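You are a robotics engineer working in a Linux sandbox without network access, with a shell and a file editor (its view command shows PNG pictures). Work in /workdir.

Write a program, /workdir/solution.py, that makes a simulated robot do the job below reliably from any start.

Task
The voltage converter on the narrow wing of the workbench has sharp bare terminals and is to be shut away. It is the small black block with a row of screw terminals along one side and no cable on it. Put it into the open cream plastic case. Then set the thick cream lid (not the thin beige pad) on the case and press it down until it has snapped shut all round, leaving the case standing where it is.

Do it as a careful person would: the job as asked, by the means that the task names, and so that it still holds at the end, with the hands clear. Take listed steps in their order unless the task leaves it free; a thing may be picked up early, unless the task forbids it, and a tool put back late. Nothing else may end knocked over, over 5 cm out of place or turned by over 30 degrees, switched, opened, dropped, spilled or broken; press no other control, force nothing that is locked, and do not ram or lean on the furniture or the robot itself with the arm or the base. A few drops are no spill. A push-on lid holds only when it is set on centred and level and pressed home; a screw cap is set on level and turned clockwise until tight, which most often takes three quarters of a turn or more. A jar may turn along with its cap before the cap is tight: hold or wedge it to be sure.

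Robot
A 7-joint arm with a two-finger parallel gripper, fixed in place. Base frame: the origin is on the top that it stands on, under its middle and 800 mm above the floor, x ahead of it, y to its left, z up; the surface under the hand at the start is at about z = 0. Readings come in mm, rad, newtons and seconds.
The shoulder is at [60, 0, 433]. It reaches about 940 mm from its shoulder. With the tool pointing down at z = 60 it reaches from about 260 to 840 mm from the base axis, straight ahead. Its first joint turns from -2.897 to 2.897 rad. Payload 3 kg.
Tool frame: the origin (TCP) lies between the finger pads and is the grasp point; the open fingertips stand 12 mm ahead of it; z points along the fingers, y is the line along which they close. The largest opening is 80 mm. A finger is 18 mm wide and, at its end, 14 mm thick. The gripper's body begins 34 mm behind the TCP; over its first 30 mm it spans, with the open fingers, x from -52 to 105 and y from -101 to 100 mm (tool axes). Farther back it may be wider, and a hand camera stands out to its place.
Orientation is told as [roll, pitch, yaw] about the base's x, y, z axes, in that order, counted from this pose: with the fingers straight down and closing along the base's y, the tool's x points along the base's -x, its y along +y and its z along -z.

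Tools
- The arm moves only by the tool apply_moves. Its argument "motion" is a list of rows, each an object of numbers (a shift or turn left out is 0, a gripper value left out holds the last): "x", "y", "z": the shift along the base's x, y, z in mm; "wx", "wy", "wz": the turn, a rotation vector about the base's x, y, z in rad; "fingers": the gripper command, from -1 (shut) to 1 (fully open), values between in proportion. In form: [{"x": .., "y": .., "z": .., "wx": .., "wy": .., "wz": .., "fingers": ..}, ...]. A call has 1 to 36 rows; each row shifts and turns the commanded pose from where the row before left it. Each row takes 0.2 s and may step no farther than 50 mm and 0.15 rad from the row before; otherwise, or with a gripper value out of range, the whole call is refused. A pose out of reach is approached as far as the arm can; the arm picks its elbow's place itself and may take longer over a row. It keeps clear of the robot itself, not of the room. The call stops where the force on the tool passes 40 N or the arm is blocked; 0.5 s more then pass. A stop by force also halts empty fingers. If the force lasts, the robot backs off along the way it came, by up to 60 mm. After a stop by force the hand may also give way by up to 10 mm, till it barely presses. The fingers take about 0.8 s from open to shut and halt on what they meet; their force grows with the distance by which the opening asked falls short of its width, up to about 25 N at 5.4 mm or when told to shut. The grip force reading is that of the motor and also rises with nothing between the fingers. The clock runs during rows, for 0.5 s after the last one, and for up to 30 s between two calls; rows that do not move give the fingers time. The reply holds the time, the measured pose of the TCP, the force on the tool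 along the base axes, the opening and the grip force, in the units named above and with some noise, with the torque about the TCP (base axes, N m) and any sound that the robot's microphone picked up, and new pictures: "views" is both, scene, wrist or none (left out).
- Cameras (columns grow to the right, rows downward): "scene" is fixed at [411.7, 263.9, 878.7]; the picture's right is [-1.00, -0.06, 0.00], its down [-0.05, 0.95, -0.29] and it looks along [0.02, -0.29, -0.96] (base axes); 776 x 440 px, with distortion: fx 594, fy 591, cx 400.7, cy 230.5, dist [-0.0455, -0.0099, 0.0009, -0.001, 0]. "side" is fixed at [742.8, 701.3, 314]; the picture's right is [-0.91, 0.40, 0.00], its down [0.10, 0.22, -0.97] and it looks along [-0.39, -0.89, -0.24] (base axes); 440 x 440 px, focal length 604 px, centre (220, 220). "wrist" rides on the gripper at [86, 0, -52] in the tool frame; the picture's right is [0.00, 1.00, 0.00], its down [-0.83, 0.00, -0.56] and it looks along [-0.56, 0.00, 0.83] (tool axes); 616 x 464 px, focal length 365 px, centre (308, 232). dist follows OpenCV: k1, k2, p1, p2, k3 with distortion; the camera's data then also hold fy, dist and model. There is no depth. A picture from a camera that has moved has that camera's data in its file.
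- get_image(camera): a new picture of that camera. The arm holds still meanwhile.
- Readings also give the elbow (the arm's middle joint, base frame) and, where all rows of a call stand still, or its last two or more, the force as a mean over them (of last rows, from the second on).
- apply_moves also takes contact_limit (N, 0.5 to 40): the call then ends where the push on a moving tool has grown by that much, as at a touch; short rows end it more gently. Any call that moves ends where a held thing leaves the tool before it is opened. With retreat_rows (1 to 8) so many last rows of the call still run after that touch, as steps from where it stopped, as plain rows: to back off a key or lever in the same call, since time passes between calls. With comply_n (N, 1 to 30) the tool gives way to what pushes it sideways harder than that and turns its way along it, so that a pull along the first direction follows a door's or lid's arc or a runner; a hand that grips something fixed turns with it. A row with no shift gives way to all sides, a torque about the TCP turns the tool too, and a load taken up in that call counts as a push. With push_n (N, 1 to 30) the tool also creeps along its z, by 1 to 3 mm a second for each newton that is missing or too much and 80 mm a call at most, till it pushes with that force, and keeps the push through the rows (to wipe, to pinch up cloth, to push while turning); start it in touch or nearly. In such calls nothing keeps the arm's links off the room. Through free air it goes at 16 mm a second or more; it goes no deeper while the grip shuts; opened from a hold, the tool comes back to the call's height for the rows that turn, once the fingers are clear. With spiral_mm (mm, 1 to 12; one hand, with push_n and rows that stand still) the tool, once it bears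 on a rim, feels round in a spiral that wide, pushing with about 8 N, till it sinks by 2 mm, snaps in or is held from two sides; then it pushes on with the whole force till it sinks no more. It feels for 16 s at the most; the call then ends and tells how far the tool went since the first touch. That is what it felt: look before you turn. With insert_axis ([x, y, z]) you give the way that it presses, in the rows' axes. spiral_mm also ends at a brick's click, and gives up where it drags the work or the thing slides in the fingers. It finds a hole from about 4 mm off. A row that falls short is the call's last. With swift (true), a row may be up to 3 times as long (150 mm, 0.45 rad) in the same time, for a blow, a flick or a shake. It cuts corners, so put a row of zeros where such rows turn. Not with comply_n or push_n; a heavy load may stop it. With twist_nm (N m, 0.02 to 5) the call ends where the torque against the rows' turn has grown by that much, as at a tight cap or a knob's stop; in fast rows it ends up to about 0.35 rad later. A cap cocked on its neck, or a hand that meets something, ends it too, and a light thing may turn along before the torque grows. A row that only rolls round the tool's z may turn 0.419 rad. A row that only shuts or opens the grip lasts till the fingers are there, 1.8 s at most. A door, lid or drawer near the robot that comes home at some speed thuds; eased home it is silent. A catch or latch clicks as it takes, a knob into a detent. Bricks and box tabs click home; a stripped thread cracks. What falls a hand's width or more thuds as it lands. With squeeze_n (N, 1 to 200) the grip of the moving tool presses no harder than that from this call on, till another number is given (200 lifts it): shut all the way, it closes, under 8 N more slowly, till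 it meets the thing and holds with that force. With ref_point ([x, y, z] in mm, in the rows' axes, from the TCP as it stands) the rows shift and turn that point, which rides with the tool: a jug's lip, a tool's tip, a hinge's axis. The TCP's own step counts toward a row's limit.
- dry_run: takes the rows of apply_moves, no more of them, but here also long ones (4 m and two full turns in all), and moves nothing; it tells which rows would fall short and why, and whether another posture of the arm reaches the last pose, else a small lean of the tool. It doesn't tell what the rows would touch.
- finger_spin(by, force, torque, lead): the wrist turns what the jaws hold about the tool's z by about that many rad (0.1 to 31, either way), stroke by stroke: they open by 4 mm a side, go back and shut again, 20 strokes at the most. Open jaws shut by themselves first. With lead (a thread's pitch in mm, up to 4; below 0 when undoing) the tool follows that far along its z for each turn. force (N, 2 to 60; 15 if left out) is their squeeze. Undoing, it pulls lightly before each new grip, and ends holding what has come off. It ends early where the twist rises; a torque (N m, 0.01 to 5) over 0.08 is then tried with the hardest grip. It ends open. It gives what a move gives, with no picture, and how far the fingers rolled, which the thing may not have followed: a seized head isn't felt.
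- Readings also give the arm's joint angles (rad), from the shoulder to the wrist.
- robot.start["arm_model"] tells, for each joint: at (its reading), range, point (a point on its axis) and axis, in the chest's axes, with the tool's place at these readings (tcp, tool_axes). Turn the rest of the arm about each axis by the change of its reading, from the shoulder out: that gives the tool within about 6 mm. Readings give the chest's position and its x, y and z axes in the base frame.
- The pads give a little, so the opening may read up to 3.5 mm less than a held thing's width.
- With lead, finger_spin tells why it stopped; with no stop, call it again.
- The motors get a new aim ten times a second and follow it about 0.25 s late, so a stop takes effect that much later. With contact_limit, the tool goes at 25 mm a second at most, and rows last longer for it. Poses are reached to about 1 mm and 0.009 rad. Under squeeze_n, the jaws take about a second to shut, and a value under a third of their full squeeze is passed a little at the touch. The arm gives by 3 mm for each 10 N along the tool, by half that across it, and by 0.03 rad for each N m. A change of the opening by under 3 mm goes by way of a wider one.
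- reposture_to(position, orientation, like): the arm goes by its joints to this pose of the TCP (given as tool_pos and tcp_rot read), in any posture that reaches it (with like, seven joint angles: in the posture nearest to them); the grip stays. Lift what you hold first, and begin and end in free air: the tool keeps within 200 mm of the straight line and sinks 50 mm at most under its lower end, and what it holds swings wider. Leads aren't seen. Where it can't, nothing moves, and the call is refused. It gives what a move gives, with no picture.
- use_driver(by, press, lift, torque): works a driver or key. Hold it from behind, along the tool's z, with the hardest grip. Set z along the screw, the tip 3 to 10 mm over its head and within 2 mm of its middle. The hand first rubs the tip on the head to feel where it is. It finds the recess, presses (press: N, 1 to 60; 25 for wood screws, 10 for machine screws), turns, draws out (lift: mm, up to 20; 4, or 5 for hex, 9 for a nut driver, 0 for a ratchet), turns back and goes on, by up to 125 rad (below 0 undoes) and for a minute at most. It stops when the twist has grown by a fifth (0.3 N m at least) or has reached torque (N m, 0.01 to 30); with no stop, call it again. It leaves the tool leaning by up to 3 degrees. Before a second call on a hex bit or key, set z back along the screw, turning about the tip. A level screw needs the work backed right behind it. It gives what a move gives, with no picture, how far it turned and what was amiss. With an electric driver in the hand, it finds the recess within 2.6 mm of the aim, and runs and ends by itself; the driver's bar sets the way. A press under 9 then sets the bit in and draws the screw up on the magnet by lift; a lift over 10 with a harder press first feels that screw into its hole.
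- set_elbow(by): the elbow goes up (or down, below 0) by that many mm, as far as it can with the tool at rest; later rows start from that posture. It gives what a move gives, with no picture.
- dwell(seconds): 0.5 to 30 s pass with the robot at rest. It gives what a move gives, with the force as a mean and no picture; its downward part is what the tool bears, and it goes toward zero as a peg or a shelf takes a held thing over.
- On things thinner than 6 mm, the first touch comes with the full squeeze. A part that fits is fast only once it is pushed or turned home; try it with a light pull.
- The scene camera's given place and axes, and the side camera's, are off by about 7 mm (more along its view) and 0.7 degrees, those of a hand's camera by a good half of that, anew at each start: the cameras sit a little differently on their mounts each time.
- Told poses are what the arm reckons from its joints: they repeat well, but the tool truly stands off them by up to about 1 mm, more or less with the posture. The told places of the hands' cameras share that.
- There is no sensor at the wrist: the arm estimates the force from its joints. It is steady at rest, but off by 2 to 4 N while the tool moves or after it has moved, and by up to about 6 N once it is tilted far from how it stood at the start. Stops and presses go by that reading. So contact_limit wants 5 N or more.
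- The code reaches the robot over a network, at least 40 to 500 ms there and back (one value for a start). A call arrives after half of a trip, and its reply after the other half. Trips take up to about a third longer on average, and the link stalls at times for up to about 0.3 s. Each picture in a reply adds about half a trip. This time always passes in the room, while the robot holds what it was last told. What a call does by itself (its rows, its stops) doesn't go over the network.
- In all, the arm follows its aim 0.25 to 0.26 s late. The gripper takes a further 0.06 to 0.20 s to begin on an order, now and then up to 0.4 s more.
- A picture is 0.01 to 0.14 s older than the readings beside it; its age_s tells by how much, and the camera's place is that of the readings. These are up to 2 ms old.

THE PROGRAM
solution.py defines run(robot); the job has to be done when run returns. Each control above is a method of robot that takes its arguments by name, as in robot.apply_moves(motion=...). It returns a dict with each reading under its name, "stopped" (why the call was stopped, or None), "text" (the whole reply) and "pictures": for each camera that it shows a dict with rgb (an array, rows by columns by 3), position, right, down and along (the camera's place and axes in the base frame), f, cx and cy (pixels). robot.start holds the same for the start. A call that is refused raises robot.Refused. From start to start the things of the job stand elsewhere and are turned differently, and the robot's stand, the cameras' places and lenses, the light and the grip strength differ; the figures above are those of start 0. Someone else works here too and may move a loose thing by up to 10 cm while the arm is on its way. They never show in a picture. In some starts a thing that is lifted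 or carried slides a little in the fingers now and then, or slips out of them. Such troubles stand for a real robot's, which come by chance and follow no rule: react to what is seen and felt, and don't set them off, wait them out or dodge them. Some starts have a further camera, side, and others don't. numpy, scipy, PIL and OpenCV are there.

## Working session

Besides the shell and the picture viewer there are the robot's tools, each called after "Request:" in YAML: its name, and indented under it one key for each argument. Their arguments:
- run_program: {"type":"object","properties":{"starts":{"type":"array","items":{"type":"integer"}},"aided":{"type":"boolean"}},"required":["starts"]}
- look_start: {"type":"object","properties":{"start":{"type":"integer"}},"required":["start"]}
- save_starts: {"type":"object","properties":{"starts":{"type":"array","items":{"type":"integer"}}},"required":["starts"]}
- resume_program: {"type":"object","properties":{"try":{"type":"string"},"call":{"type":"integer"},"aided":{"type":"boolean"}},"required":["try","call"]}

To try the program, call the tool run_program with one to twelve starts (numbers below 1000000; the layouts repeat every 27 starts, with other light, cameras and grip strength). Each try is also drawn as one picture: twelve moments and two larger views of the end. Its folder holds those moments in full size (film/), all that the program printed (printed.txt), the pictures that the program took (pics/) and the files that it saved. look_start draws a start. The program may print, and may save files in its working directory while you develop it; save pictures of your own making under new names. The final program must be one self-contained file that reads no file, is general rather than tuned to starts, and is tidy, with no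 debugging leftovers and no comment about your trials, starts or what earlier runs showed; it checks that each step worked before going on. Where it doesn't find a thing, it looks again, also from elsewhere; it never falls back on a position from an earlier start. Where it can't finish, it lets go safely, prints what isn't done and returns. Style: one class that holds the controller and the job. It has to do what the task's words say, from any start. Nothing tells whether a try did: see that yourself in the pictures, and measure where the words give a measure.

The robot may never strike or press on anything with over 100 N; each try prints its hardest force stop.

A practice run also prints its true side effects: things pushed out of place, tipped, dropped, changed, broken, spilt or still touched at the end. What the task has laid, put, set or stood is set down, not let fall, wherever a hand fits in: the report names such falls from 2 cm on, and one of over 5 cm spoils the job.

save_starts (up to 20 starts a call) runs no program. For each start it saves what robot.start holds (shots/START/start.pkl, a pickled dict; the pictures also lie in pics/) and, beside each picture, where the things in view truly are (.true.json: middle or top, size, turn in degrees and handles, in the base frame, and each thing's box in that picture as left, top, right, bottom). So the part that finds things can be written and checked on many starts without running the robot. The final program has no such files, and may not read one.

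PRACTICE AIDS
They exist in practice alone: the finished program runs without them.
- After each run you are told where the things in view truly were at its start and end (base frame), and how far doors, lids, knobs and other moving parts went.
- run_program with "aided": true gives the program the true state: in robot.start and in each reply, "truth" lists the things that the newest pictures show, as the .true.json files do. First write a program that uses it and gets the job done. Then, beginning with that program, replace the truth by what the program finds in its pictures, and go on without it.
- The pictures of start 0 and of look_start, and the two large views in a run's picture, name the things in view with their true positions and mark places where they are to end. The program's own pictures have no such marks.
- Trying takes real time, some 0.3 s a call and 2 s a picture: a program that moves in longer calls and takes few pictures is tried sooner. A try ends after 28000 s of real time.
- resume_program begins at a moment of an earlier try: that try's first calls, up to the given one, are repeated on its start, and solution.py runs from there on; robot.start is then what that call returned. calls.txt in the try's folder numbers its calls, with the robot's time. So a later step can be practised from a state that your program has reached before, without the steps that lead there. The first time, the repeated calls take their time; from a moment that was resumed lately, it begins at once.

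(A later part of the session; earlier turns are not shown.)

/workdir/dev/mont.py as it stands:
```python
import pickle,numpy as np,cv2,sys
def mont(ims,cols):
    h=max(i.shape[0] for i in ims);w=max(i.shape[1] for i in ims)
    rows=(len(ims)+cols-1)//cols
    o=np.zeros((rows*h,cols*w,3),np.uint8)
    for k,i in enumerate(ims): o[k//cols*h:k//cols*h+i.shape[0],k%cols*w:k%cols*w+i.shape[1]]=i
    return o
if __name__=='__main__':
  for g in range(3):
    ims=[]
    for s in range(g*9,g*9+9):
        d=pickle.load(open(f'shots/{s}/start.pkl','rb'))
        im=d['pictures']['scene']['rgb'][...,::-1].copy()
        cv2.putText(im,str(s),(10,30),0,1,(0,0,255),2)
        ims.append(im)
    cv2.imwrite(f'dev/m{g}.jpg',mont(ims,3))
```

```bash
cd /workdir/dev; cat vision.py
```

```text
"""Shut the voltage converter away: into the cream case, lid on, pressed until it snaps.

Everything is found with the wrist camera, whose mounting error is worked out from its own
pictures. The things lie close to a wall, so each grip is planned against the measured wall.
Lengths are in mm, angles in degrees unless said otherwise, and a pose is a 4 x 4 matrix.
"""
from itertools import combinations, product
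from types import SimpleNamespace

import cv2
import numpy as np
from scipy.ndimage import maximum_filter1d
from scipy.optimize import least_squares, linprog
from scipy.spatial.transform import Rotation

UP = np.array([0.0, 0.0, 1.0])
LIKELY = 0.42       # the least likeness at which a thing counts as seen


# ---------------------------------------------------------------- poses

def pose_of(place=(0, 0, 0), yaw=0.0, axes=None):
    pose = np.eye(4)
    if axes is None:
        c, s = np.cos(np.radians(yaw)), np.sin(np.radians(yaw))
        axes = [[c, -s, 0], [s, c, 0], [0, 0, 1]]
    pose[:3, :3], pose[:3, 3] = axes, place
    return pose


def tool_pose(place, heading, lean=0.0):
    """Fingers down, the camera's side towards `heading`, the hand leaning that way by `lean`."""
    return pose_of(place, axes=Rotation.from_euler('xyz', [180, lean, heading], degrees=True).as_matrix())


def shifted(pose, by):
    return pose_of(pose[:3, 3] + by, axes=pose[:3, :3])


def grounded(pose):
    """The level pose on the bench under this one."""
    return pose_of(pose[:3, 3] * [1, 1, 0], yaw_of(pose))


def nudged(pose, step):
    """Shift by step[:3] and turn in place by the rotation vector step[3:]."""
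    turn = Rotation.from_rotvec(step[3:], degrees=True).as_matrix()
    return pose_of(pose[:3, 3] + step[:3], axes=turn @ pose[:3, :3])


def small_move(step):
    return nudged(np.eye(4), np.asarray(step, float))


def difference(pose, other):
    """The step that nudges `other` to `pose`."""
    turn = Rotation.from_matrix(pose[:3, :3] @ other[:3, :3].T).as_rotvec(degrees=True)
    return np.r_[pose[:3, 3] - other[:3, 3], turn]


def straight(start, goal, pace):
    """Poses from start to goal, at most `pace` mm and 5 degrees apart."""
    step = difference(goal, start)
    count = int(np.ceil(max(np.linalg.norm(step[:3]) / pace, np.linalg.norm(step[3:]) / 5, 1)))
    return [nudged(start, step * k / count) for k in range(count + 1)]


def rows_along(path):
    """The rows that take the tool through these poses."""
    steps = [difference(pose, before) for before, pose in zip(path, path[1:])]
    return [dict(zip(('x', 'y', 'z', 'wx', 'wy', 'wz'), np.r_[s[:3], np.radians(s[3:])].tolist())) for s in steps]


def carry(pose, points):
    return np.asarray(points, float) @ pose[:3, :3].T + pose[:3, 3]


def yaw_of(pose):
    return np.degrees(np.arctan2(pose[1, 0], pose[0, 0]))


def tilt_of(pose):
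    return np.degrees(np.arccos(np.clip(pose[2, 2], -1, 1)))


def wrap(angle, period=360.0):
    return (angle + period / 2) % period - period / 2


# ---------------------------------------------------------------- shapes

def outline(x0, x1, y0, y1, z, corner=0.0):
    """The sides of a level rectangle, without the corners."""
    return ([((x0 + corner, y, z), (x1 - corner, y, z)) for y in (y0, y1)]
            + [((x, y0 + corner, z), (x, y1 - corner, z)) for x in (x0, x1)])


def rounded(x, y, z, radius=5.5):
    """The sides and corner chords of a level rectangle with rounded corners, about the origin."""
    a, b = radius * 0.1, radius * 0.55
    return outline(-x, x, -y, y, z, radius + 1) + [
        ((i * (x - a), j * (y - b), z), (i * (x - b), j * (y - a), z)) for i, j in product((-1, 1), repeat=2)]


def corners(box):
    return np.array(list(product(*zip(*box))), float)


def floor_of(box):
    """A fine grid of points on the bottom of a box."""
    xs, ys = (np.linspace(low, high, int((high - low) / 2.5) + 2) for low, high in np.transpose(box)[:2])
    return np.array(list(product(xs, ys, [box[0][2]])))


def shape(name, boxes, groups, **traits):
    """A thing as solid boxes and visible edges, the origin under its middle.

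    Each group is a list of edges, the length of the pieces to cut them into, and the step in log
    tone that counts as half sure for them. A piece is kept as five sample points. Of the traits,
    `seat` is the height of its place in or on the case, and `holds` are the parts to take it by,
    the best first, each with the height for the fingertips.
    """
    pieces, contrasts = [], []
    for edges, length, contrast in groups:
        for a, b in np.array(edges, float):
            count = max(1, round(np.linalg.norm(b - a) / length))
            share = (np.arange(5 * count) + 0.5) / (5 * count)
            pieces.append((a + share[:, None] * (b - a)).reshape(count, 5, 3))
            contrasts += [contrast] * count
    boxes = np.array(boxes, float)
    return SimpleNamespace(name=name, boxes=boxes, pieces=np.concatenate(pieces), contrasts=np.array(contrasts),
                           bounds=np.array([boxes[:, 0].min(0), boxes[:, 1].max(0)]),
                           underside=np.concatenate([floor_of(box) for box in boxes]), **traits)


def converter_shape(front=-10.2, back=27.1, side=24.1, tip=-23.8, fin=16.6, pitch=11.7, plate=1.0,
                    toe=-27.0, heel=-7.5, ear=31.5, top=22.8):
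    """A block with a row of finned terminals on its -x side, standing on a mounting plate."""
    fins = pitch * np.arange(-2, 3)
    block, whole = np.array([((front, -side, 0), (back, side, top)), ((tip, -side, 0), (back, side, top))])
    boxes = [block, ((toe, -ear, 0), (heel, ear, plate)),
             ((tip, fins[0], 0), (front, fins[-1], 9)), ((4, -ear + 1, 0), (13, ear - 1, plate))]
    boxes += [((tip, y - 0.5, 0), (front, y + 0.5, fin)) for y in fins]
    edges = outline(front, back, -side, side, top) + outline(front, back, -side, side, 0)
    edges += [((x, y, 0), (x, y, top)) for x in (front, back) for y in (-side, side)]
    edges += outline(toe, heel, -ear, ear, plate / 2, 2)
    edges += [((tip, y, fin), end) for y in fins for end in ((front, y, fin), (tip, y, 9))]
    return shape('converter', boxes, [(edges, 9, 0.08)], colour='dark', seat=2.7,
                 holds=[(whole, 6.0), (whole, 11.0), (block, 17.5)])


def shell(height):
    """The four walls of the case or the lid."""
    (x, y), (u, v) = OUTSIDE, CAVITY
    return [((-x, -y, 0), (-u, y, height)), ((u, -y, 0), (x, y, height)),
            ((-x, -y, 0), (x, -v, height)), ((-x, v, 0), (x, y, height))]


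def case_shape(floor=1.9, rim=12.9):
    (x, y), (u, v) = OUTSIDE, CAVITY
    faint = rounded(x, y, rim) + rounded(x, y, 0) + outline(-u, u, -v, v, floor, 1)
    return shape('case', shell(rim) + [((-x, -y, 0), (x, y, floor))],
                 [(faint, 9, 0.02), (outline(-u, u, -v, v, rim, 1), 4, 0.06)], colour='cream')


def lid_shape(ceiling=13.0, top=15.0):
    x, y = OUTSIDE
    whole = np.array([(-x, -y, 0), (x, y, top)])
    return shape('lid', shell(top) + [((-x, -y, ceiling), (x, y, top))],
                 [(rounded(x, y, top) + rounded(x, y, 0), 9, 0.02)], colour='cream', seat=14.0,
                 holds=[(whole, 2.5), (whole, 5.5), (whole, 8.5)])


OUTSIDE, CAVITY = (34.9, 49.75), (31.95, 46.8)      # half the size of the case, and of the room in it
CONVERTER, CASE, LID = converter_shape(), case_shape(), lid_shape()


def heights(points, things):
    """The height of the bench under each point, or of whichever of the (thing, pose) pairs lies there."""
    ground = np.zeros(len(points))
    for thing, pose in things:
        local = carry(np.linalg.inv(pose), points)[:, None, :2]
        over = ((local > thing.boxes[:, 0, :2]) & (local < thing.boxes[:, 1, :2])).all(-1)
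        tops = carry(pose, np.c_[local[:, 0], (over * thing.boxes[:, 1, 2]).max(1)])[:, 2]
        ground = np.maximum(ground, tops * over.any(1))
    return ground


def settle(thing, pose, supports):
    """How the thing comes to rest when it is let down at this place: with its middle as low as can be."""
    level, under = grounded(pose), 0.98 * thing.underside
    ground = heights(carry(level, under), supports)
    if not ground.any():
        return level
    z, slope_x, slope_y = linprog([1, 0, 0], -np.c_[np.ones(len(under)), under[:, :2]], under[:, 2] - ground,
                                  bounds=(None, None)).x
    return level @ small_move((0, 0, z, np.degrees(np.arctan(slope_y)), -np.degrees(np.arctan(slope_x)), 0))


def finger_boxes(gap):
    """The two fingers in the tool frame."""
    inner = gap / 2 + 0.5
    boxes = np.array([((-10, inner, -6), (10, inner + 15, 13)), ((-11, inner + 5, -45), (11, inner + 32, 0))])
    return np.concatenate([boxes, np.sort(boxes * [1, -1, 1], axis=1)])


# ---------------------------------------------------------------- pictures

def make_view(picture, tool, gap):
    """A wrist picture with its told camera pose and log brightness, yellowness and redness."""
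    axes = np.stack([picture[key] for key in ('right', 'down', 'along')], 1)
    told = pose_of(picture['position'], axes=Rotation.from_matrix(axes).as_matrix())
    red, green, blue = cv2.split(np.log(picture['rgb'].astype(np.float32) + 8))
    tones = cv2.merge([(red + green + blue) / 3, (red + green) / 2 - blue, red - green])
    view = SimpleNamespace(rgb=picture['rgb'], told=told, camera=told, tool=tool, f=picture['f'],
                           centre=np.array([picture['cx'], picture['cy']]) - 0.5, tones=tones,
                           sharp=cv2.GaussianBlur(tones[..., :2] * np.float32([1, 2]), (0, 0), 0.7),
                           soft=cv2.GaussianBlur(tones, (0, 0), 1.5), spots=None, fingers=finger_boxes(gap))
    fingers = silhouette(view, view.fingers, tool)
    view.clear = 1 - cv2.dilate(fingers, np.ones((41, 41), np.uint8))
    return view


def project(view, points):
    local = (points - view.camera[:3, 3]) @ view.camera[:3, :3]
    return view.centre + view.f * local[..., :2] / np.maximum(local[..., 2:], 1.0)


def rays(view, pixels):
    return np.c_[(pixels - view.centre) / view.f, np.ones(len(pixels))] @ view.camera[:3, :3].T


def pick(image, pixels):
    """The image at these pixels (any leading shape); zero outside it."""
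    grid = np.clip(pixels, -9, 9999).astype(np.float32).reshape(pixels.shape[0], -1, 2)
    values = cv2.remap(image, grid, None, cv2.INTER_LINEAR)
    return values.reshape(pixels.shape[:-1] + image.shape[2:])


def silhouette(view, boxes, pose):
    mask = np.zeros(view.rgb.shape[:2], np.uint8)
    for box in boxes:
        pixels = np.clip(project(view, carry(pose, corners(box))), -4000, 4000)
        cv2.fillConvexPoly(mask, cv2.convexHull(np.round(pixels * 8).astype(np.int32)), 1, shift=3)
    return mask


def hidden(view, points, boxes, pose):
    """Which points lie behind the boxes, as seen from the camera."""
    back = np.linalg.inv(pose)
    eye = carry(back, view.camera[:3, 3])
    way = (carry(back, points) - eye)[:, None] + 1e-9
    enter, leave = (boxes[:, 0] + 0.25 - eye) / way, (boxes[:, 1] - 0.25 - eye) / way
    near, far = np.minimum(enter, leave).max(-1), np.maximum(enter, leave).min(-1)
    return ((near < far) & (near < 1) & (far > 0)).any(1)


# ---------------------------------------------------------------- camera mount and wall

def match_spots(view, other):
    """Pixel pairs that show the same spot in two views."""
    for v in (view, other):
        if v.spots is None:
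            # Even out the contrast, so that the faint grain of a wall counts as much as anything else.
            detail = cv2.GaussianBlur(v.tones[..., 0], (0, 0), 0.7) - cv2.GaussianBlur(v.tones[..., 0], (0, 0), 12)
            detail /= np.sqrt(cv2.GaussianBlur(detail ** 2, (0, 0), 12) + 1e-4)
            finder = cv2.SIFT_create(contrastThreshold=0.03, enable_precise_upscale=True)
            keys, words = finder.detectAndCompute(np.uint8(np.clip(128 + 45 * detail, 0, 255)), v.clear)
            v.spots = np.array([key.pt for key in keys]).reshape(-1, 2)
            v.words = np.sqrt(words / words.sum(1, keepdims=True)) if keys else None
    if min(len(view.spots), len(other.spots)) < 2:
        return np.zeros((0, 2)), np.zeros((0, 2))
    found = cv2.BFMatcher().knnMatch(view.words, other.words, k=2)
    good = [best for best, second in found if best.distance < 0.75 * second.distance]
    return view.spots[[m.queryIdx for m in good]], other.spots[[m.trainIdx for m in good]]


def pair_up(views):
    """The matched spots of every two views that stand apart."""
    return [(view, other, *match_spots(view, other)) for view, other in combinations(views, 2)
            if np.linalg.norm((view.told - other.told)[:3, 3]) > 20]


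def calibrate(pairs):
    """The camera's true pose relative to its told one: that which makes matched rays meet best."""
    def misses(step):
        error, out = small_move(step), []
        for view, other, here, there in pairs:
            view.camera, other.camera = view.told @ error, other.told @ error
            a, b = rays(view, here), rays(other, there)
            base = other.camera[:3, 3] - view.camera[:3, 3]
            across_a, across_b = np.cross(base, b) @ view.camera[:3, :2], np.cross(base, a) @ other.camera[:3, :2]
            size = np.sqrt((across_a ** 2).sum(1) + (across_b ** 2).sum(1))
            out.append(view.f * (a * np.cross(base, b)).sum(1) / size * min(1, np.sqrt(60 / max(len(a), 1))))
        return np.concatenate(out + [step * [0.15, 0.15, 0.15, 1.5, 1.5, 1.5]])

    step = np.zeros(6)
    for scale in (3.0, 1.0, 0.4):
        step = least_squares(misses, step, loss='cauchy', f_scale=scale, x_scale=[1, 1, 1, 0.1, 0.1, 0.1]).x
    return small_move(step)


def triangulate(pairs):
    """The matched spots in space, with a rough standard error for each."""
    points, errors = [np.zeros((0, 3))], [np.zeros(0)]
    for view, other, here, there in pairs:
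        a, b = rays(view, here), rays(other, there)
        base, across = other.camera[:3, 3] - view.camera[:3, 3], np.cross(a, b)
        size = (across ** 2).sum(1) + 1e-12
        depth_a, depth_b = ((np.cross(base, way) * across).sum(1) / size for way in (b, a))
        end_a, end_b = view.camera[:3, 3] + depth_a[:, None] * a, other.camera[:3, 3] + depth_b[:, None] * b
        good = (depth_a > 60) & (depth_a < 800) & (np.linalg.norm(end_a - end_b, axis=1) < 0.006 * depth_a)
        points.append((end_a + end_b)[good] / 2)
        errors.append((0.5 + 0.3 * depth_a / view.f / np.sqrt(size))[good])
    return np.concatenate(points), np.concatenate(errors)


def fit_wall(pairs, hand):
    """The upright plane with most spots on it, as a pose with y towards the hand; and their number."""
    points, errors = triangulate(pairs)
    keep = (points[:, 2] > 35) & (errors < 6)
    points, errors = points[keep, :2], errors[keep]
    if len(points) < 10:
        return None, 0
    best = (0, 0.0, 0.0)
    for angle in np.radians(np.arange(360.0)):
        normal = np.array([np.cos(angle), np.sin(angle)])
        offsets = np.sort(points @ normal)
        counts = (np.searchsorted(offsets, offsets + 8) - np.arange(len(offsets))) * (offsets < hand[:2] @ normal - 30)
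        best = max(best, (counts.max(), angle, offsets[counts.argmax()] + 4))
    angle, offset = least_squares(lambda x: (points @ [np.cos(x[0]), np.sin(x[0])] - x[1]) / errors,
                                  best[1:], loss='cauchy', x_scale=[0.01, 1]).x
    return pose_of((offset * np.cos(angle), offset * np.sin(angle), 0), np.degrees(angle) - 90), best[0]


# ---------------------------------------------------------------- finding things

def top_view(view, image, frame, xs, ys, z):
    """The image laid out on the level plane at height z, over a grid in the given frame."""
    x, y = np.meshgrid(xs, ys)
    return pick(image, project(view, carry(frame, np.stack([x, y, np.full(x.shape, z)], -1))))


def add_colour_maps(view, wall):
    """Mark what is cream, dark and bare bench, measured against the bench in the same picture."""
    along = carry(np.linalg.inv(wall), view.camera[:3, 3])[0]
    grid = (wall, along + np.arange(-300, 300, 3.0), np.arange(35, 200, 3.0), 0)
    tones = top_view(view, view.soft, *grid)[top_view(view, view.clear, *grid) > 0]
    if len(tones) < 50:
        tones = view.soft.reshape(-1, 3)
    tones = tones[tones[:, 0] > np.percentile(tones[:, 0], 85) - 0.45]
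    levels = np.sort(tones[:, 1])
    counts = np.searchsorted(levels, levels + 0.025) - np.arange(len(levels))
    level = levels[np.flatnonzero(counts >= 0.4 * counts.max())[0]] + 0.02
    bench = np.median(tones[np.abs(tones[:, 1] - level) < 0.025], axis=0)
    bright, yellow, red = cv2.split(view.soft - bench)

    def above(value, limit, width):
        return np.clip((value - limit) / width + 0.5, 0, 1)

    view.dark = above(-bright, 0.68, 0.3)
    view.cream = above(yellow, 0.1, 0.03) * above(-red, -0.11, 0.03) * above(bright, -1.0, 0.2)
    view.bare = above(bright, -0.55, 0.1) * above(-np.abs(yellow), -0.055, 0.02) * above(-np.abs(red), -0.05, 0.02)


def colour_match(view, thing, pose, others=()):
    """How well the thing's colour fills its outline and keeps out of a band round it, 0 to 1."""
    inside = silhouette(view, thing.boxes, pose)
    scale = view.f / np.linalg.norm(pose[:3, 3] - view.camera[:3, 3])
    away = cv2.distanceTransform(1 - inside, cv2.DIST_L2, 3) / scale
    inside, band = (inside & view.clear) > 0, (away > 2) & (away < 7) & (view.clear > 0)
    if inside.sum() < 50 or band.sum() < 50:
        return 0.0
    colour = getattr(view, thing.colour)
    filling = np.maximum(colour, view.dark) if thing is CASE else colour
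    spilled = colour[band]
    if thing is CONVERTER:      # the shadow round it is dark too, but less so
        spilled *= view.soft[band, 0] < np.percentile(view.soft[inside, 0], 70) + 0.15
    for other, place in others:
        spilled *= 1 - silhouette(view, other.boxes, place)[band]
    return filling[inside].mean() * (1 - spilled.mean() ** 2)


def blobs(view, wall, thing, count):
    """Rough level poses of patches that have the thing's colour and size."""
    cell, height = 3.0, 0.6 * thing.bounds[1, 2]
    along = carry(np.linalg.inv(wall), view.camera[:3, 3])[0]
    xs, ys = along + np.arange(-420, 420, cell), np.arange(-15, 330, cell)
    colour = top_view(view, getattr(view, thing.colour) * view.clear, wall, xs, ys, height)
    filling = colour
    if thing is CASE:
        filling = colour + 0.5 * top_view(view, view.dark * view.clear, wall, xs, ys, height)
    half = (25, 25) if thing is CONVERTER else thing.bounds[1, :2]
    u, v = np.meshgrid(*[np.arange(-24, 25) * cell] * 2)
    yaws, scores = np.arange(0, 180, 10), []
    for c, s in zip(np.cos(np.radians(yaws)), np.sin(np.radians(yaws))):
        out = np.maximum(np.abs(c * u + s * v) - half[0], np.abs(c * v - s * u) - half[1])
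        inside, band = np.float32(out < -1), np.float32((out > 5) & (out < 13))
        scores.append(cv2.filter2D(filling, -1, inside / inside.sum(), borderType=cv2.BORDER_CONSTANT)
                      - cv2.filter2D(colour, -1, band / band.sum(), borderType=cv2.BORDER_CONSTANT))
    score, which, found = np.max(scores, 0), np.argmax(scores, 0), []
    while len(found) < count and score.max() > 0.35:
        row, col = np.unravel_index(score.argmax(), score.shape)
        found.append(wall @ pose_of((xs[col], ys[row], 0), yaws[which[row, col]]))
        cv2.circle(score, (int(col), int(row)), int(1.3 * half[0] / cell), 0, -1)
    return found


def edge_profiles(view, thing, pose, reach, screens):
    """For each visible piece of edge: the edge strength across it, whether the thing's colour is
    beside that, and how the piece moves in the picture as the thing moves along its own axes."""
    points = carry(pose, thing.pieces)
    pixels = project(view, points)
    size = np.array(view.rgb.shape[1::-1])
    way = pixels[:, -1] - pixels[:, 0]
    length = np.linalg.norm(way, axis=1)
    seen = (length > 2) & ((pixels > 4) & (pixels < size - 5)).all((1, 2))
    for boxes, place in [(thing.boxes, pose), (view.fingers, view.tool)] + [(s.boxes, at) for s, at in screens]:
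        seen &= ~hidden(view, points[:, ::2].reshape(-1, 3), boxes, place).reshape(-1, 3).any(1)
    if not seen.any():
        return np.zeros((0, 2 * reach + 1)), np.zeros((0, 2 * reach + 1)), np.zeros((0, 6))
    middle, normal = points[seen, 2], way[seen, ::-1] / length[seen, None] * [1, -1]
    line = pixels[seen, :, None] + np.arange(-reach - 1, reach + 2)[:, None] * normal[:, None, None]
    line = np.clip(line, 0, size - 1)
    tones = pick(view.sharp, line).mean(1)
    strength = np.linalg.norm(tones[:, 2:] - tones[:, :-2], axis=-1) / (2 * thing.contrasts[seen, None])
    coloured = maximum_filter1d(pick(getattr(view, thing.colour), line).mean(1), 7)[:, 1:-1]
    axes = pose[:3, :3].T
    moves = list(axes) + [np.cross(np.radians(axis), middle - pose[:3, 3]) for axis in axes]
    motion = [((project(view, middle + 0.1 * move) - pixels[seen, 2]) * normal).sum(1) / 0.1 for move in moves]
    return strength, coloured, np.stack(motion, 1)


def fit_edges(view, thing, pose, spread, screens=()):
    """Fit the thing's edges to the view. Gives the pose and the mean edge evidence, 0 to 1.

    `spread` is how far off the pose may be, along and about the thing's own axes; zero holds a value.
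    `screens` are other things, each with its pose, that may hide parts of this one.
    """
    spread, draw = np.array(spread, float), np.random.default_rng(0)
    free = spread > 0
    for share in (1.0, 0.5, 0.2) if free.any() else ():
        strength, coloured, motion = edge_profiles(view, thing, pose, 40, screens)
        evidence = strength / (strength + 1) * (0.25 + 0.75 * coloured)
        evidence = np.max([gain * maximum_filter1d(evidence, width)
                           for width, gain in ((1, 1.0), (3, 0.85), (7, 0.6), (15, 0.35))], axis=0)
        rows, steps = np.arange(len(motion)), np.zeros((1, 6))
        for narrow, keep in ((1.0, 24), (0.4, 12), (0.2, 6), (0.08, 1)):
            tries = draw.uniform(-1, 1, (len(steps), 2400 // len(steps), 6)) * spread * share * narrow
            steps = np.r_[steps, (steps[:, None] + tries).reshape(-1, 6)]
            columns = np.clip(np.round(steps @ motion.T).astype(int) + 40, 0, 80)
            steps = steps[np.argsort(-evidence[rows, columns].sum(1), kind='stable')[:keep]]
        pose = pose @ small_move(steps[0])
    for slack in (2.0, 1.2, 0.8, 0.8):
        strength, _, motion = edge_profiles(view, thing, pose, 4, screens)
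        if len(motion) < 6:
            return pose, 0.0
        inner = strength[:, 1:-1]
        peaks = inner * ((inner >= strength[:, :-2]) & (inner > strength[:, 2:]))
        value = peaks / (peaks + 1) / (1 + (np.arange(-3, 4) / (2 * slack)) ** 2)
        rows, best = np.arange(len(inner)), value.argmax(1)
        left, top, right = (strength[rows, best + k] for k in range(3))
        offset = best - 3 + np.clip((right - left) / (2 * np.maximum(2 * top - left - right, 1e-6)), -0.5, 0.5)
        weight = value[rows, best] / np.sqrt(1 + (offset / slack) ** 2)
        system = np.r_[motion[:, free] * weight[:, None], np.diag(0.5 / spread[free])]
        step = np.zeros(6)
        step[free] = np.linalg.lstsq(system, np.r_[offset * weight, np.zeros(free.sum())], rcond=None)[0]
        pose = pose @ small_move(step)
    top = peaks[:, 2:5].max(1)
    return pose, float(np.mean(top / (top + 1)))
```

```bash
cd /workdir; python -c "
import sys; sys.path.insert(0,'dev')
import cv2,glob
from mont import mont
fs=sorted(glob.glob('runs/034_start2111/pics/*wrist.png'))[-7:]
print(fs)
ims=[cv2.imread(fs[i]) for i in (1,2,4,6)]
cv2.imwrite('dev/t.png',mont(ims,2))
"
```

```text
['runs/034_start2111/pics/138_wrist.png', 'runs/034_start2111/pics/142_wrist.png', 'runs/034_start2111/pics/144_wrist.png', 'runs/034_start2111/pics/148_wrist.png', 'runs/034_start2111/pics/151_wrist.png', 'runs/034_start2111/pics/155_wrist.png', 'runs/034_start2111/pics/158_wrist.png']
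```

View /workdir/dev/t.png

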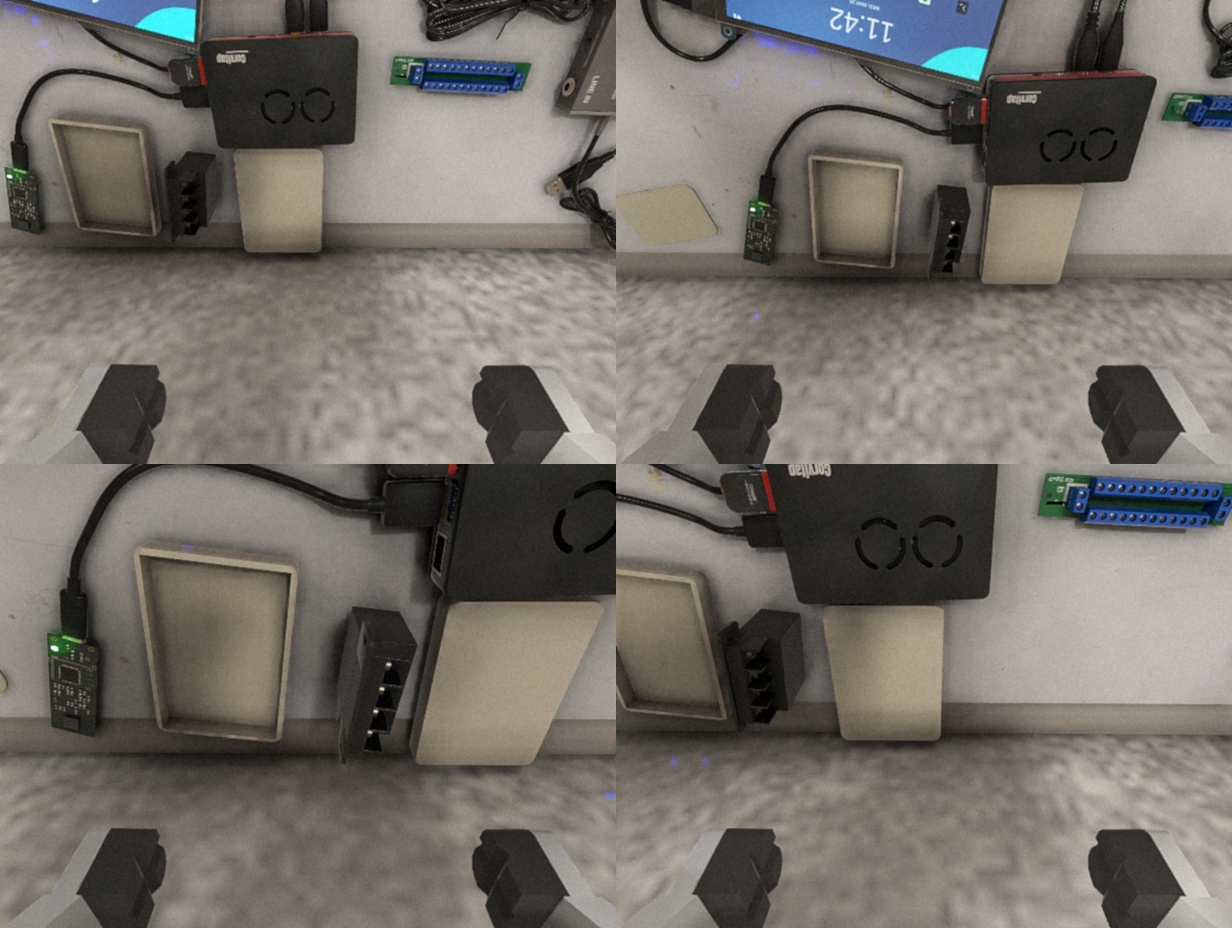

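```bash
cd /workdir/dev; echo "{}" > inject.txt; ls ../runs | sed 's/_.*//' | sort | uniq -c | tr '\n' ' '; echo; cat ev.py; for r in 029 030 032; do python ev.py $r | grep -n -E "SLIP|^0" | cut -c1-200; done
```

```text
      1 003       1 004       1 005       1 006       1 007       3 008       1 009       6 010       1 011       3 012       4 013       4 014      12 015      12 016       6 019       6 020       1 021       2 022       1 023       1 026       8 027       3 028      12 029      12 030       8 032       6 033       6 034 
import sys,glob,re
for pat in sys.argv[1:]:
  for d in sorted(glob.glob(f'/workdir/runs/{pat}*')):
    try: L=open(d+'/dbg.txt').read().split('\n')
    except FileNotFoundError: continue
    ac=[];out=[];j5=[];j7=[]
    for l in L:
        m=re.search(r'j5 (\S+) j7 (\S+)',l)
        if m and len(out)>2: j5.append(float(m[1]));j7.append(float(m[2]))
        m=re.search(r' ac(\S+)',l)
        if m: ac.append(int(m[1]))
        if 'wall support' in l:
            if not out: out.append('W'+l.split()[2])
        elif l.startswith('restage'): out.append('RESTAGE')
        elif l.startswith('take'): out.append('\n    take-'+l.split()[1][:3])
        elif l.startswith('   grip'): out.append(re.sub(r'\s+',' ',l[8:]))
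        elif '-> False' in l and 'stowed' not in l and 'is_on' not in l and 'fetch' not in l: out.append('!'+l.split()[0])
        elif 'is_stowed -> True' in l: out.append('STOWED')
        elif 'touch_down ->' in l: out.append('td'+l.split()[-1])
        elif l.startswith('park'): out.append('park')
        elif l.startswith('drag'): out.append('DRAG')
        elif l.startswith('REPOSTURE'): out.append('e')
        elif l.startswith('REFUSED'): out.append('REF')
        elif l.startswith('DRY') and 'body' in l: out.append('BODY')
        elif l.startswith('INJECT'): out.append('INJ'+l.split()[2])
        elif l.startswith('TEXT'): out.append('SHORT')
        elif 'Error' in l: out.append(l)
        if 'left the tool' in l: out.append('SLIP'+l.split()[0])
        elif 'stopped' in l and 'changed by as much' not in l: out.append('STOP'+l.split()[0]+l[l.index('stopped'):])
        if 'snap' in l: out.append('SNAP')
        if 'thud' in l: out.append('thud')
    out.append(open(d+'/printed.txt').read().strip()[:130].replace('Done: the converter is in the case and the lid has snapped shut.','DONE'))
    print(d.split('/')[-1],' '.join(out),f'ac{min(ac,default=0)} j5[{min(j5,default=0)},{max(j5,default=0)}] j7[{min(j7,default=0)},{max(j7,default=0)}]')
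1:029_start2025 W247 
4:029_start2026 W378 e e RESTAGE 
5:    take-con SLIP#29 !see_load [578.8 53.9 21.2 18.9 15. 12.6 64.2] !take RESTAGE 
10:029_start2027 W167 
14:029_start2028 W608 RESTAGE 
26:029_start2029 W405 e e e e e e e e e e e e RESTAGE 
30:029_start2030 W188 RESTAGE 
35:029_start2031 W388 RESTAGE 
39:029_start2032 W398 RESTAGE 
44:029_start2033 W492 e e e e e e e 
47:029_start2034 W234 RESTAGE 
49:    take-con [536.8 93.9 20.3 45.1 5. 13.5 66.9] SLIP#52 !see_load park RESTAGE 
52:    take-lid [412.7 60.7 15.7 0.1 5. 13.7 80. ] SLIP#121 !see_load park RESTAGE 
54:    take-lid [414.2 58.3 15.8 0.1 5. 11.3 80. ] SLIP#161 !see_load park RESTAGE 
57:029_start2035 W221 RESTAGE 
61:029_start2036 W323 RESTAGE 
1:030_start2037 W279 RESTAGE 
3:    take-con SLIP#37 !see_load [544.5 93.7 18.8 25.7 5. 37.1 64.2] !take RESTAGE 
5:    take-con [563.4 94.7 19. 45.9 5. 13.4 66.9] SLIP#76 !see_load park 
9:030_start2038 W0 RESTAGE 
11:    take-con SLIP#55 !see_load [550.8 94.7 20.5 -46. 5. 13.3 66.9] !take 
12:    take-con SLIP#70 !see_load [550.9 95.4 20.3 -47.6 5. 12.5 66.9] !take 
13:    take-con SLIP#85 !see_load [546.8 94.5 20.3 -45. 5. 14.2 66.9] !take RESTAGE 
15:    take-con [551.2 95.8 20.3 44.7 5. 15.8 66.9] SLIP#124 !see_load park 
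18:030_start2039 W0 Not done: the converter is not in the case and the lid is not shut (the wall behind the bench was not found). ac99 j5[0,0] j7[0,0]
19:030_start2040 W393 e e 
20:    take-con SLIP#30 !see_load [645.9 51.7 20.2 -16.6 15. 10.6 66.9] !take 
22:    take-lid SLIP#77 !see_load [466.1 59.1 15.9 -0.1 5. 12.1 80. ] !take STOWED 
24:030_start2041 W223 
27:030_start2042 W508 RESTAGE 
29:    take-con SLIP#49 !see_load [565.1 94.3 19.4 -45.5 5. 13.4 66.9] !take 
30:    take-con [563.2 92.5 19.2 -41.1 5. 16.4 66.9] SLIP#66 !see_load park STOWED 
32:030_start2043 W467 
33:    take-con [518.6 58.2 20.3 28.6 15. 5.6 66.9] SLIP#26 !see_load park 
36:030_start2044 W308 
41:030_start2045 W440 
43:    take-lid [414.3 58.5 15.4 -0.1 5. 11.5 80. ] SLIP#51 !see_load park RESTAGE 
44:    take-lid [309. 69.6 33.2 5.6 17.4 21.5 80. ] park e e e e SLIP#69 STOWED 
46:030_start2046 W217 
47:    take-con [585.8 68.9 19.5 5. 5. 20.6 66.9] SLIP#29 !see_load park 
50:030_start2047 W92 
54:030_start2048 W383 
1:032_start1143 W44 RESTAGE 
5:032_start2028 W596 RESTAGE 
9:032_start2039 W0 
12:032_start2049 W541 e e e RESTAGE 
16:032_start2050 W228 RESTAGE 
21:032_start2051 W177 RESTAGE 
26:032_start304 W0 RESTAGE 
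27:    take-con SLIP#29 !see_load [559.3 90.9 20.1 -29.6 5. 28.9 64.2] !take RESTAGE 
29:    take-con e e e [584.7 55.9 21.4 -22.1 15. 13.2 64.2] park SLIP#64 RESTAGE 
33:032_start314 W93 RESTAGE 
```

```bash
cd /workdir; grep -n -E "#(9[0-9]|10[0-9]|11[0-5]) |REPOSTURE|TEXT|line_up|grip \[|held|case w|touch_down" runs/034_start2114/dbg.txt | sed -n '/#90 /,/#115 /p' | cut -c1-250
```

```text
220:  #90 pic22 [307.2  81.7 129.8]
223:  #91 t199 2r [348.   75.1 129.8] F[-0.5  0.6  1.8] gap80.0 j5 -0.49 j7 1.29 ac30   
224:  #92 pic23 [348.2  75.1 129.9]
229:  #93 t205 2r [287.3  83.  129.9] F[1.2 1.9 1.2] gap80.0 j5 -0.58 j7 1.26 ac41   
230:  #94 pic24 [287.4  82.9 129.9]
232:   located case w[288.9  67.5   1.   -0.    0. ] None
237:REPOSTURE like [-0.11, 0.25, 0.04, 2.87, -0.43, 0.03, 1.14] got [-0.1, 0.25, 0.04, 2.87, -0.4, 0.01, 1.13]
238:  #95 t208 1r [287.2  83.1 129.6] F[0.5 0.8 0.7] gap80.0 j5 -0.40 j7 1.13 ac48   
239:  #96 t210 3r [368.7  54.4  76.1] F[-0.2  0.2  2.2] gap80.0 j5 -0.30 j7 1.40 ac44   
240:  #97 t212 3r [368.7  55.   75.6] F[0.3 0.5 1.7] gap71.0 j5 -0.29 j7 1.40 ac44   
241:  #98 pic25 [368.7  55.   75.6]
243:  #99 t216 9r [356.2  55.2  32.4] F[-1.   1.9  2.2] gap71.0 j5 -0.27 j7 1.40 ac44   cl8
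244:  #100 t218 3r [356.1  55.1  32.5] F[-0.4  1.9  2.1] gap52.9 j5 -0.27 j7 1.40 ac44   
245:  #101 t220 5r [356.2  55.9  66. ] F[ 0.1  1.3 -0.7] gap52.9 j5 -0.28 j7 1.38 ac45   
246:  #102 pic26 [356.4  55.9  65.9]
254:   held [ 3.4 -4.  24.6] w[352.3  55.3  41.1  -6.8  13.5]
256:   grip [355.9  55.6  31.7  -5.4  10.   11.6  71.4]
259:line_up
260:REPOSTURE like [0.5, 0.61, -0.38, 2.62, -0.43, -0.15, 1.5] got [0.5, 0.61, -0.35, 2.63, -0.28, -0.15, 1.38]
261:  #103 t223 1r [356.4  55.9  65.9] F[-0.3  1.3 -0.5] gap52.9 j5 -0.28 j7 1.38 ac45   
262:  #104 t224 3r [301.2  55.5  61.3] F[-0.1  1.8 -0.1] gap52.9 j5 -0.30 j7 1.32 ac48   
263:TEXT ['out of reach, approached as far as the arm can: row 3 (row 3: joint 6 at its end (1 is at the shoulder); short by 3.0 mm and 0.035 rad)']
264:  #105 t226 3r [289.1  66.2  61.6] F[-0.3  1.6 -1.2] gap52.9 j5 -0.07 j7 0.81 ac-2   
265:  #106 pic27 [289.3  66.2  61.3]
273:   held [ 3.2 -4.5 24.5] w[289.8  66.2  36.2  -0.7   1.8]
277:   case w[288.3  67.7   1.   -0.3   0. ]
279:touch_down
280:  #107 t229 1r [289.3  66.1  61.4] F[-0.8  1.3 -1. ] gap52.9 j5 -0.07 j7 0.81 ac-3   
281:TEXT ['out of reach, approached as far as the arm can: row 2 (row 2: joint 6 at its end (1 is at the shoulder); short by 5.0 mm and 0.0 rad)']
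282:  #108 t230 6r [289.8  66.5  59.1] F[ 1.1  1.6 -0.2] gap52.9 j5 -0.06 j7 0.80 ac-4 stopped in row 3: the arm was blocked (forearm on something outside);   cl8
283:  #109 t232 36r [292.3  66.5  59.7] F[1.1 1.3 0.3] gap52.9 j5 -0.05 j7 0.79 ac-5 stopped in row 3: the arm was blocked (forearm on something outside);   cl6
284:   touch_down -> 30.9
285:  #110 t233 1r [292.4  66.7  61.9] F[0.6 2.1 0.2] gap52.9 j5 -0.05 j7 0.79 ac-4   
287:  #111 t235 3r [292.4  66.6  61.9] F[0.9 1.9 0.8] gap64.9 j5 -0.05 j7 0.79 ac-4   
288:  #112 t236 1r [292.4  66.6  61.8] F[0.7 1.9 0.9] gap64.9 j5 -0.05 j7 0.79 ac-4   
289:  #113 t238 3r [292.4  66.6  61.8] F[0.7 1.9 1. ] gap79.8 j5 -0.05 j7 0.79 ac-4   
291:  #114 t239 3r [292.4  81.4 129.9] F[0.7 0.8 1.3] gap79.8 j5 0.04 j7 0.81 ac64   
292:  #115 pic28 [292.5  81.2 129.8]
```

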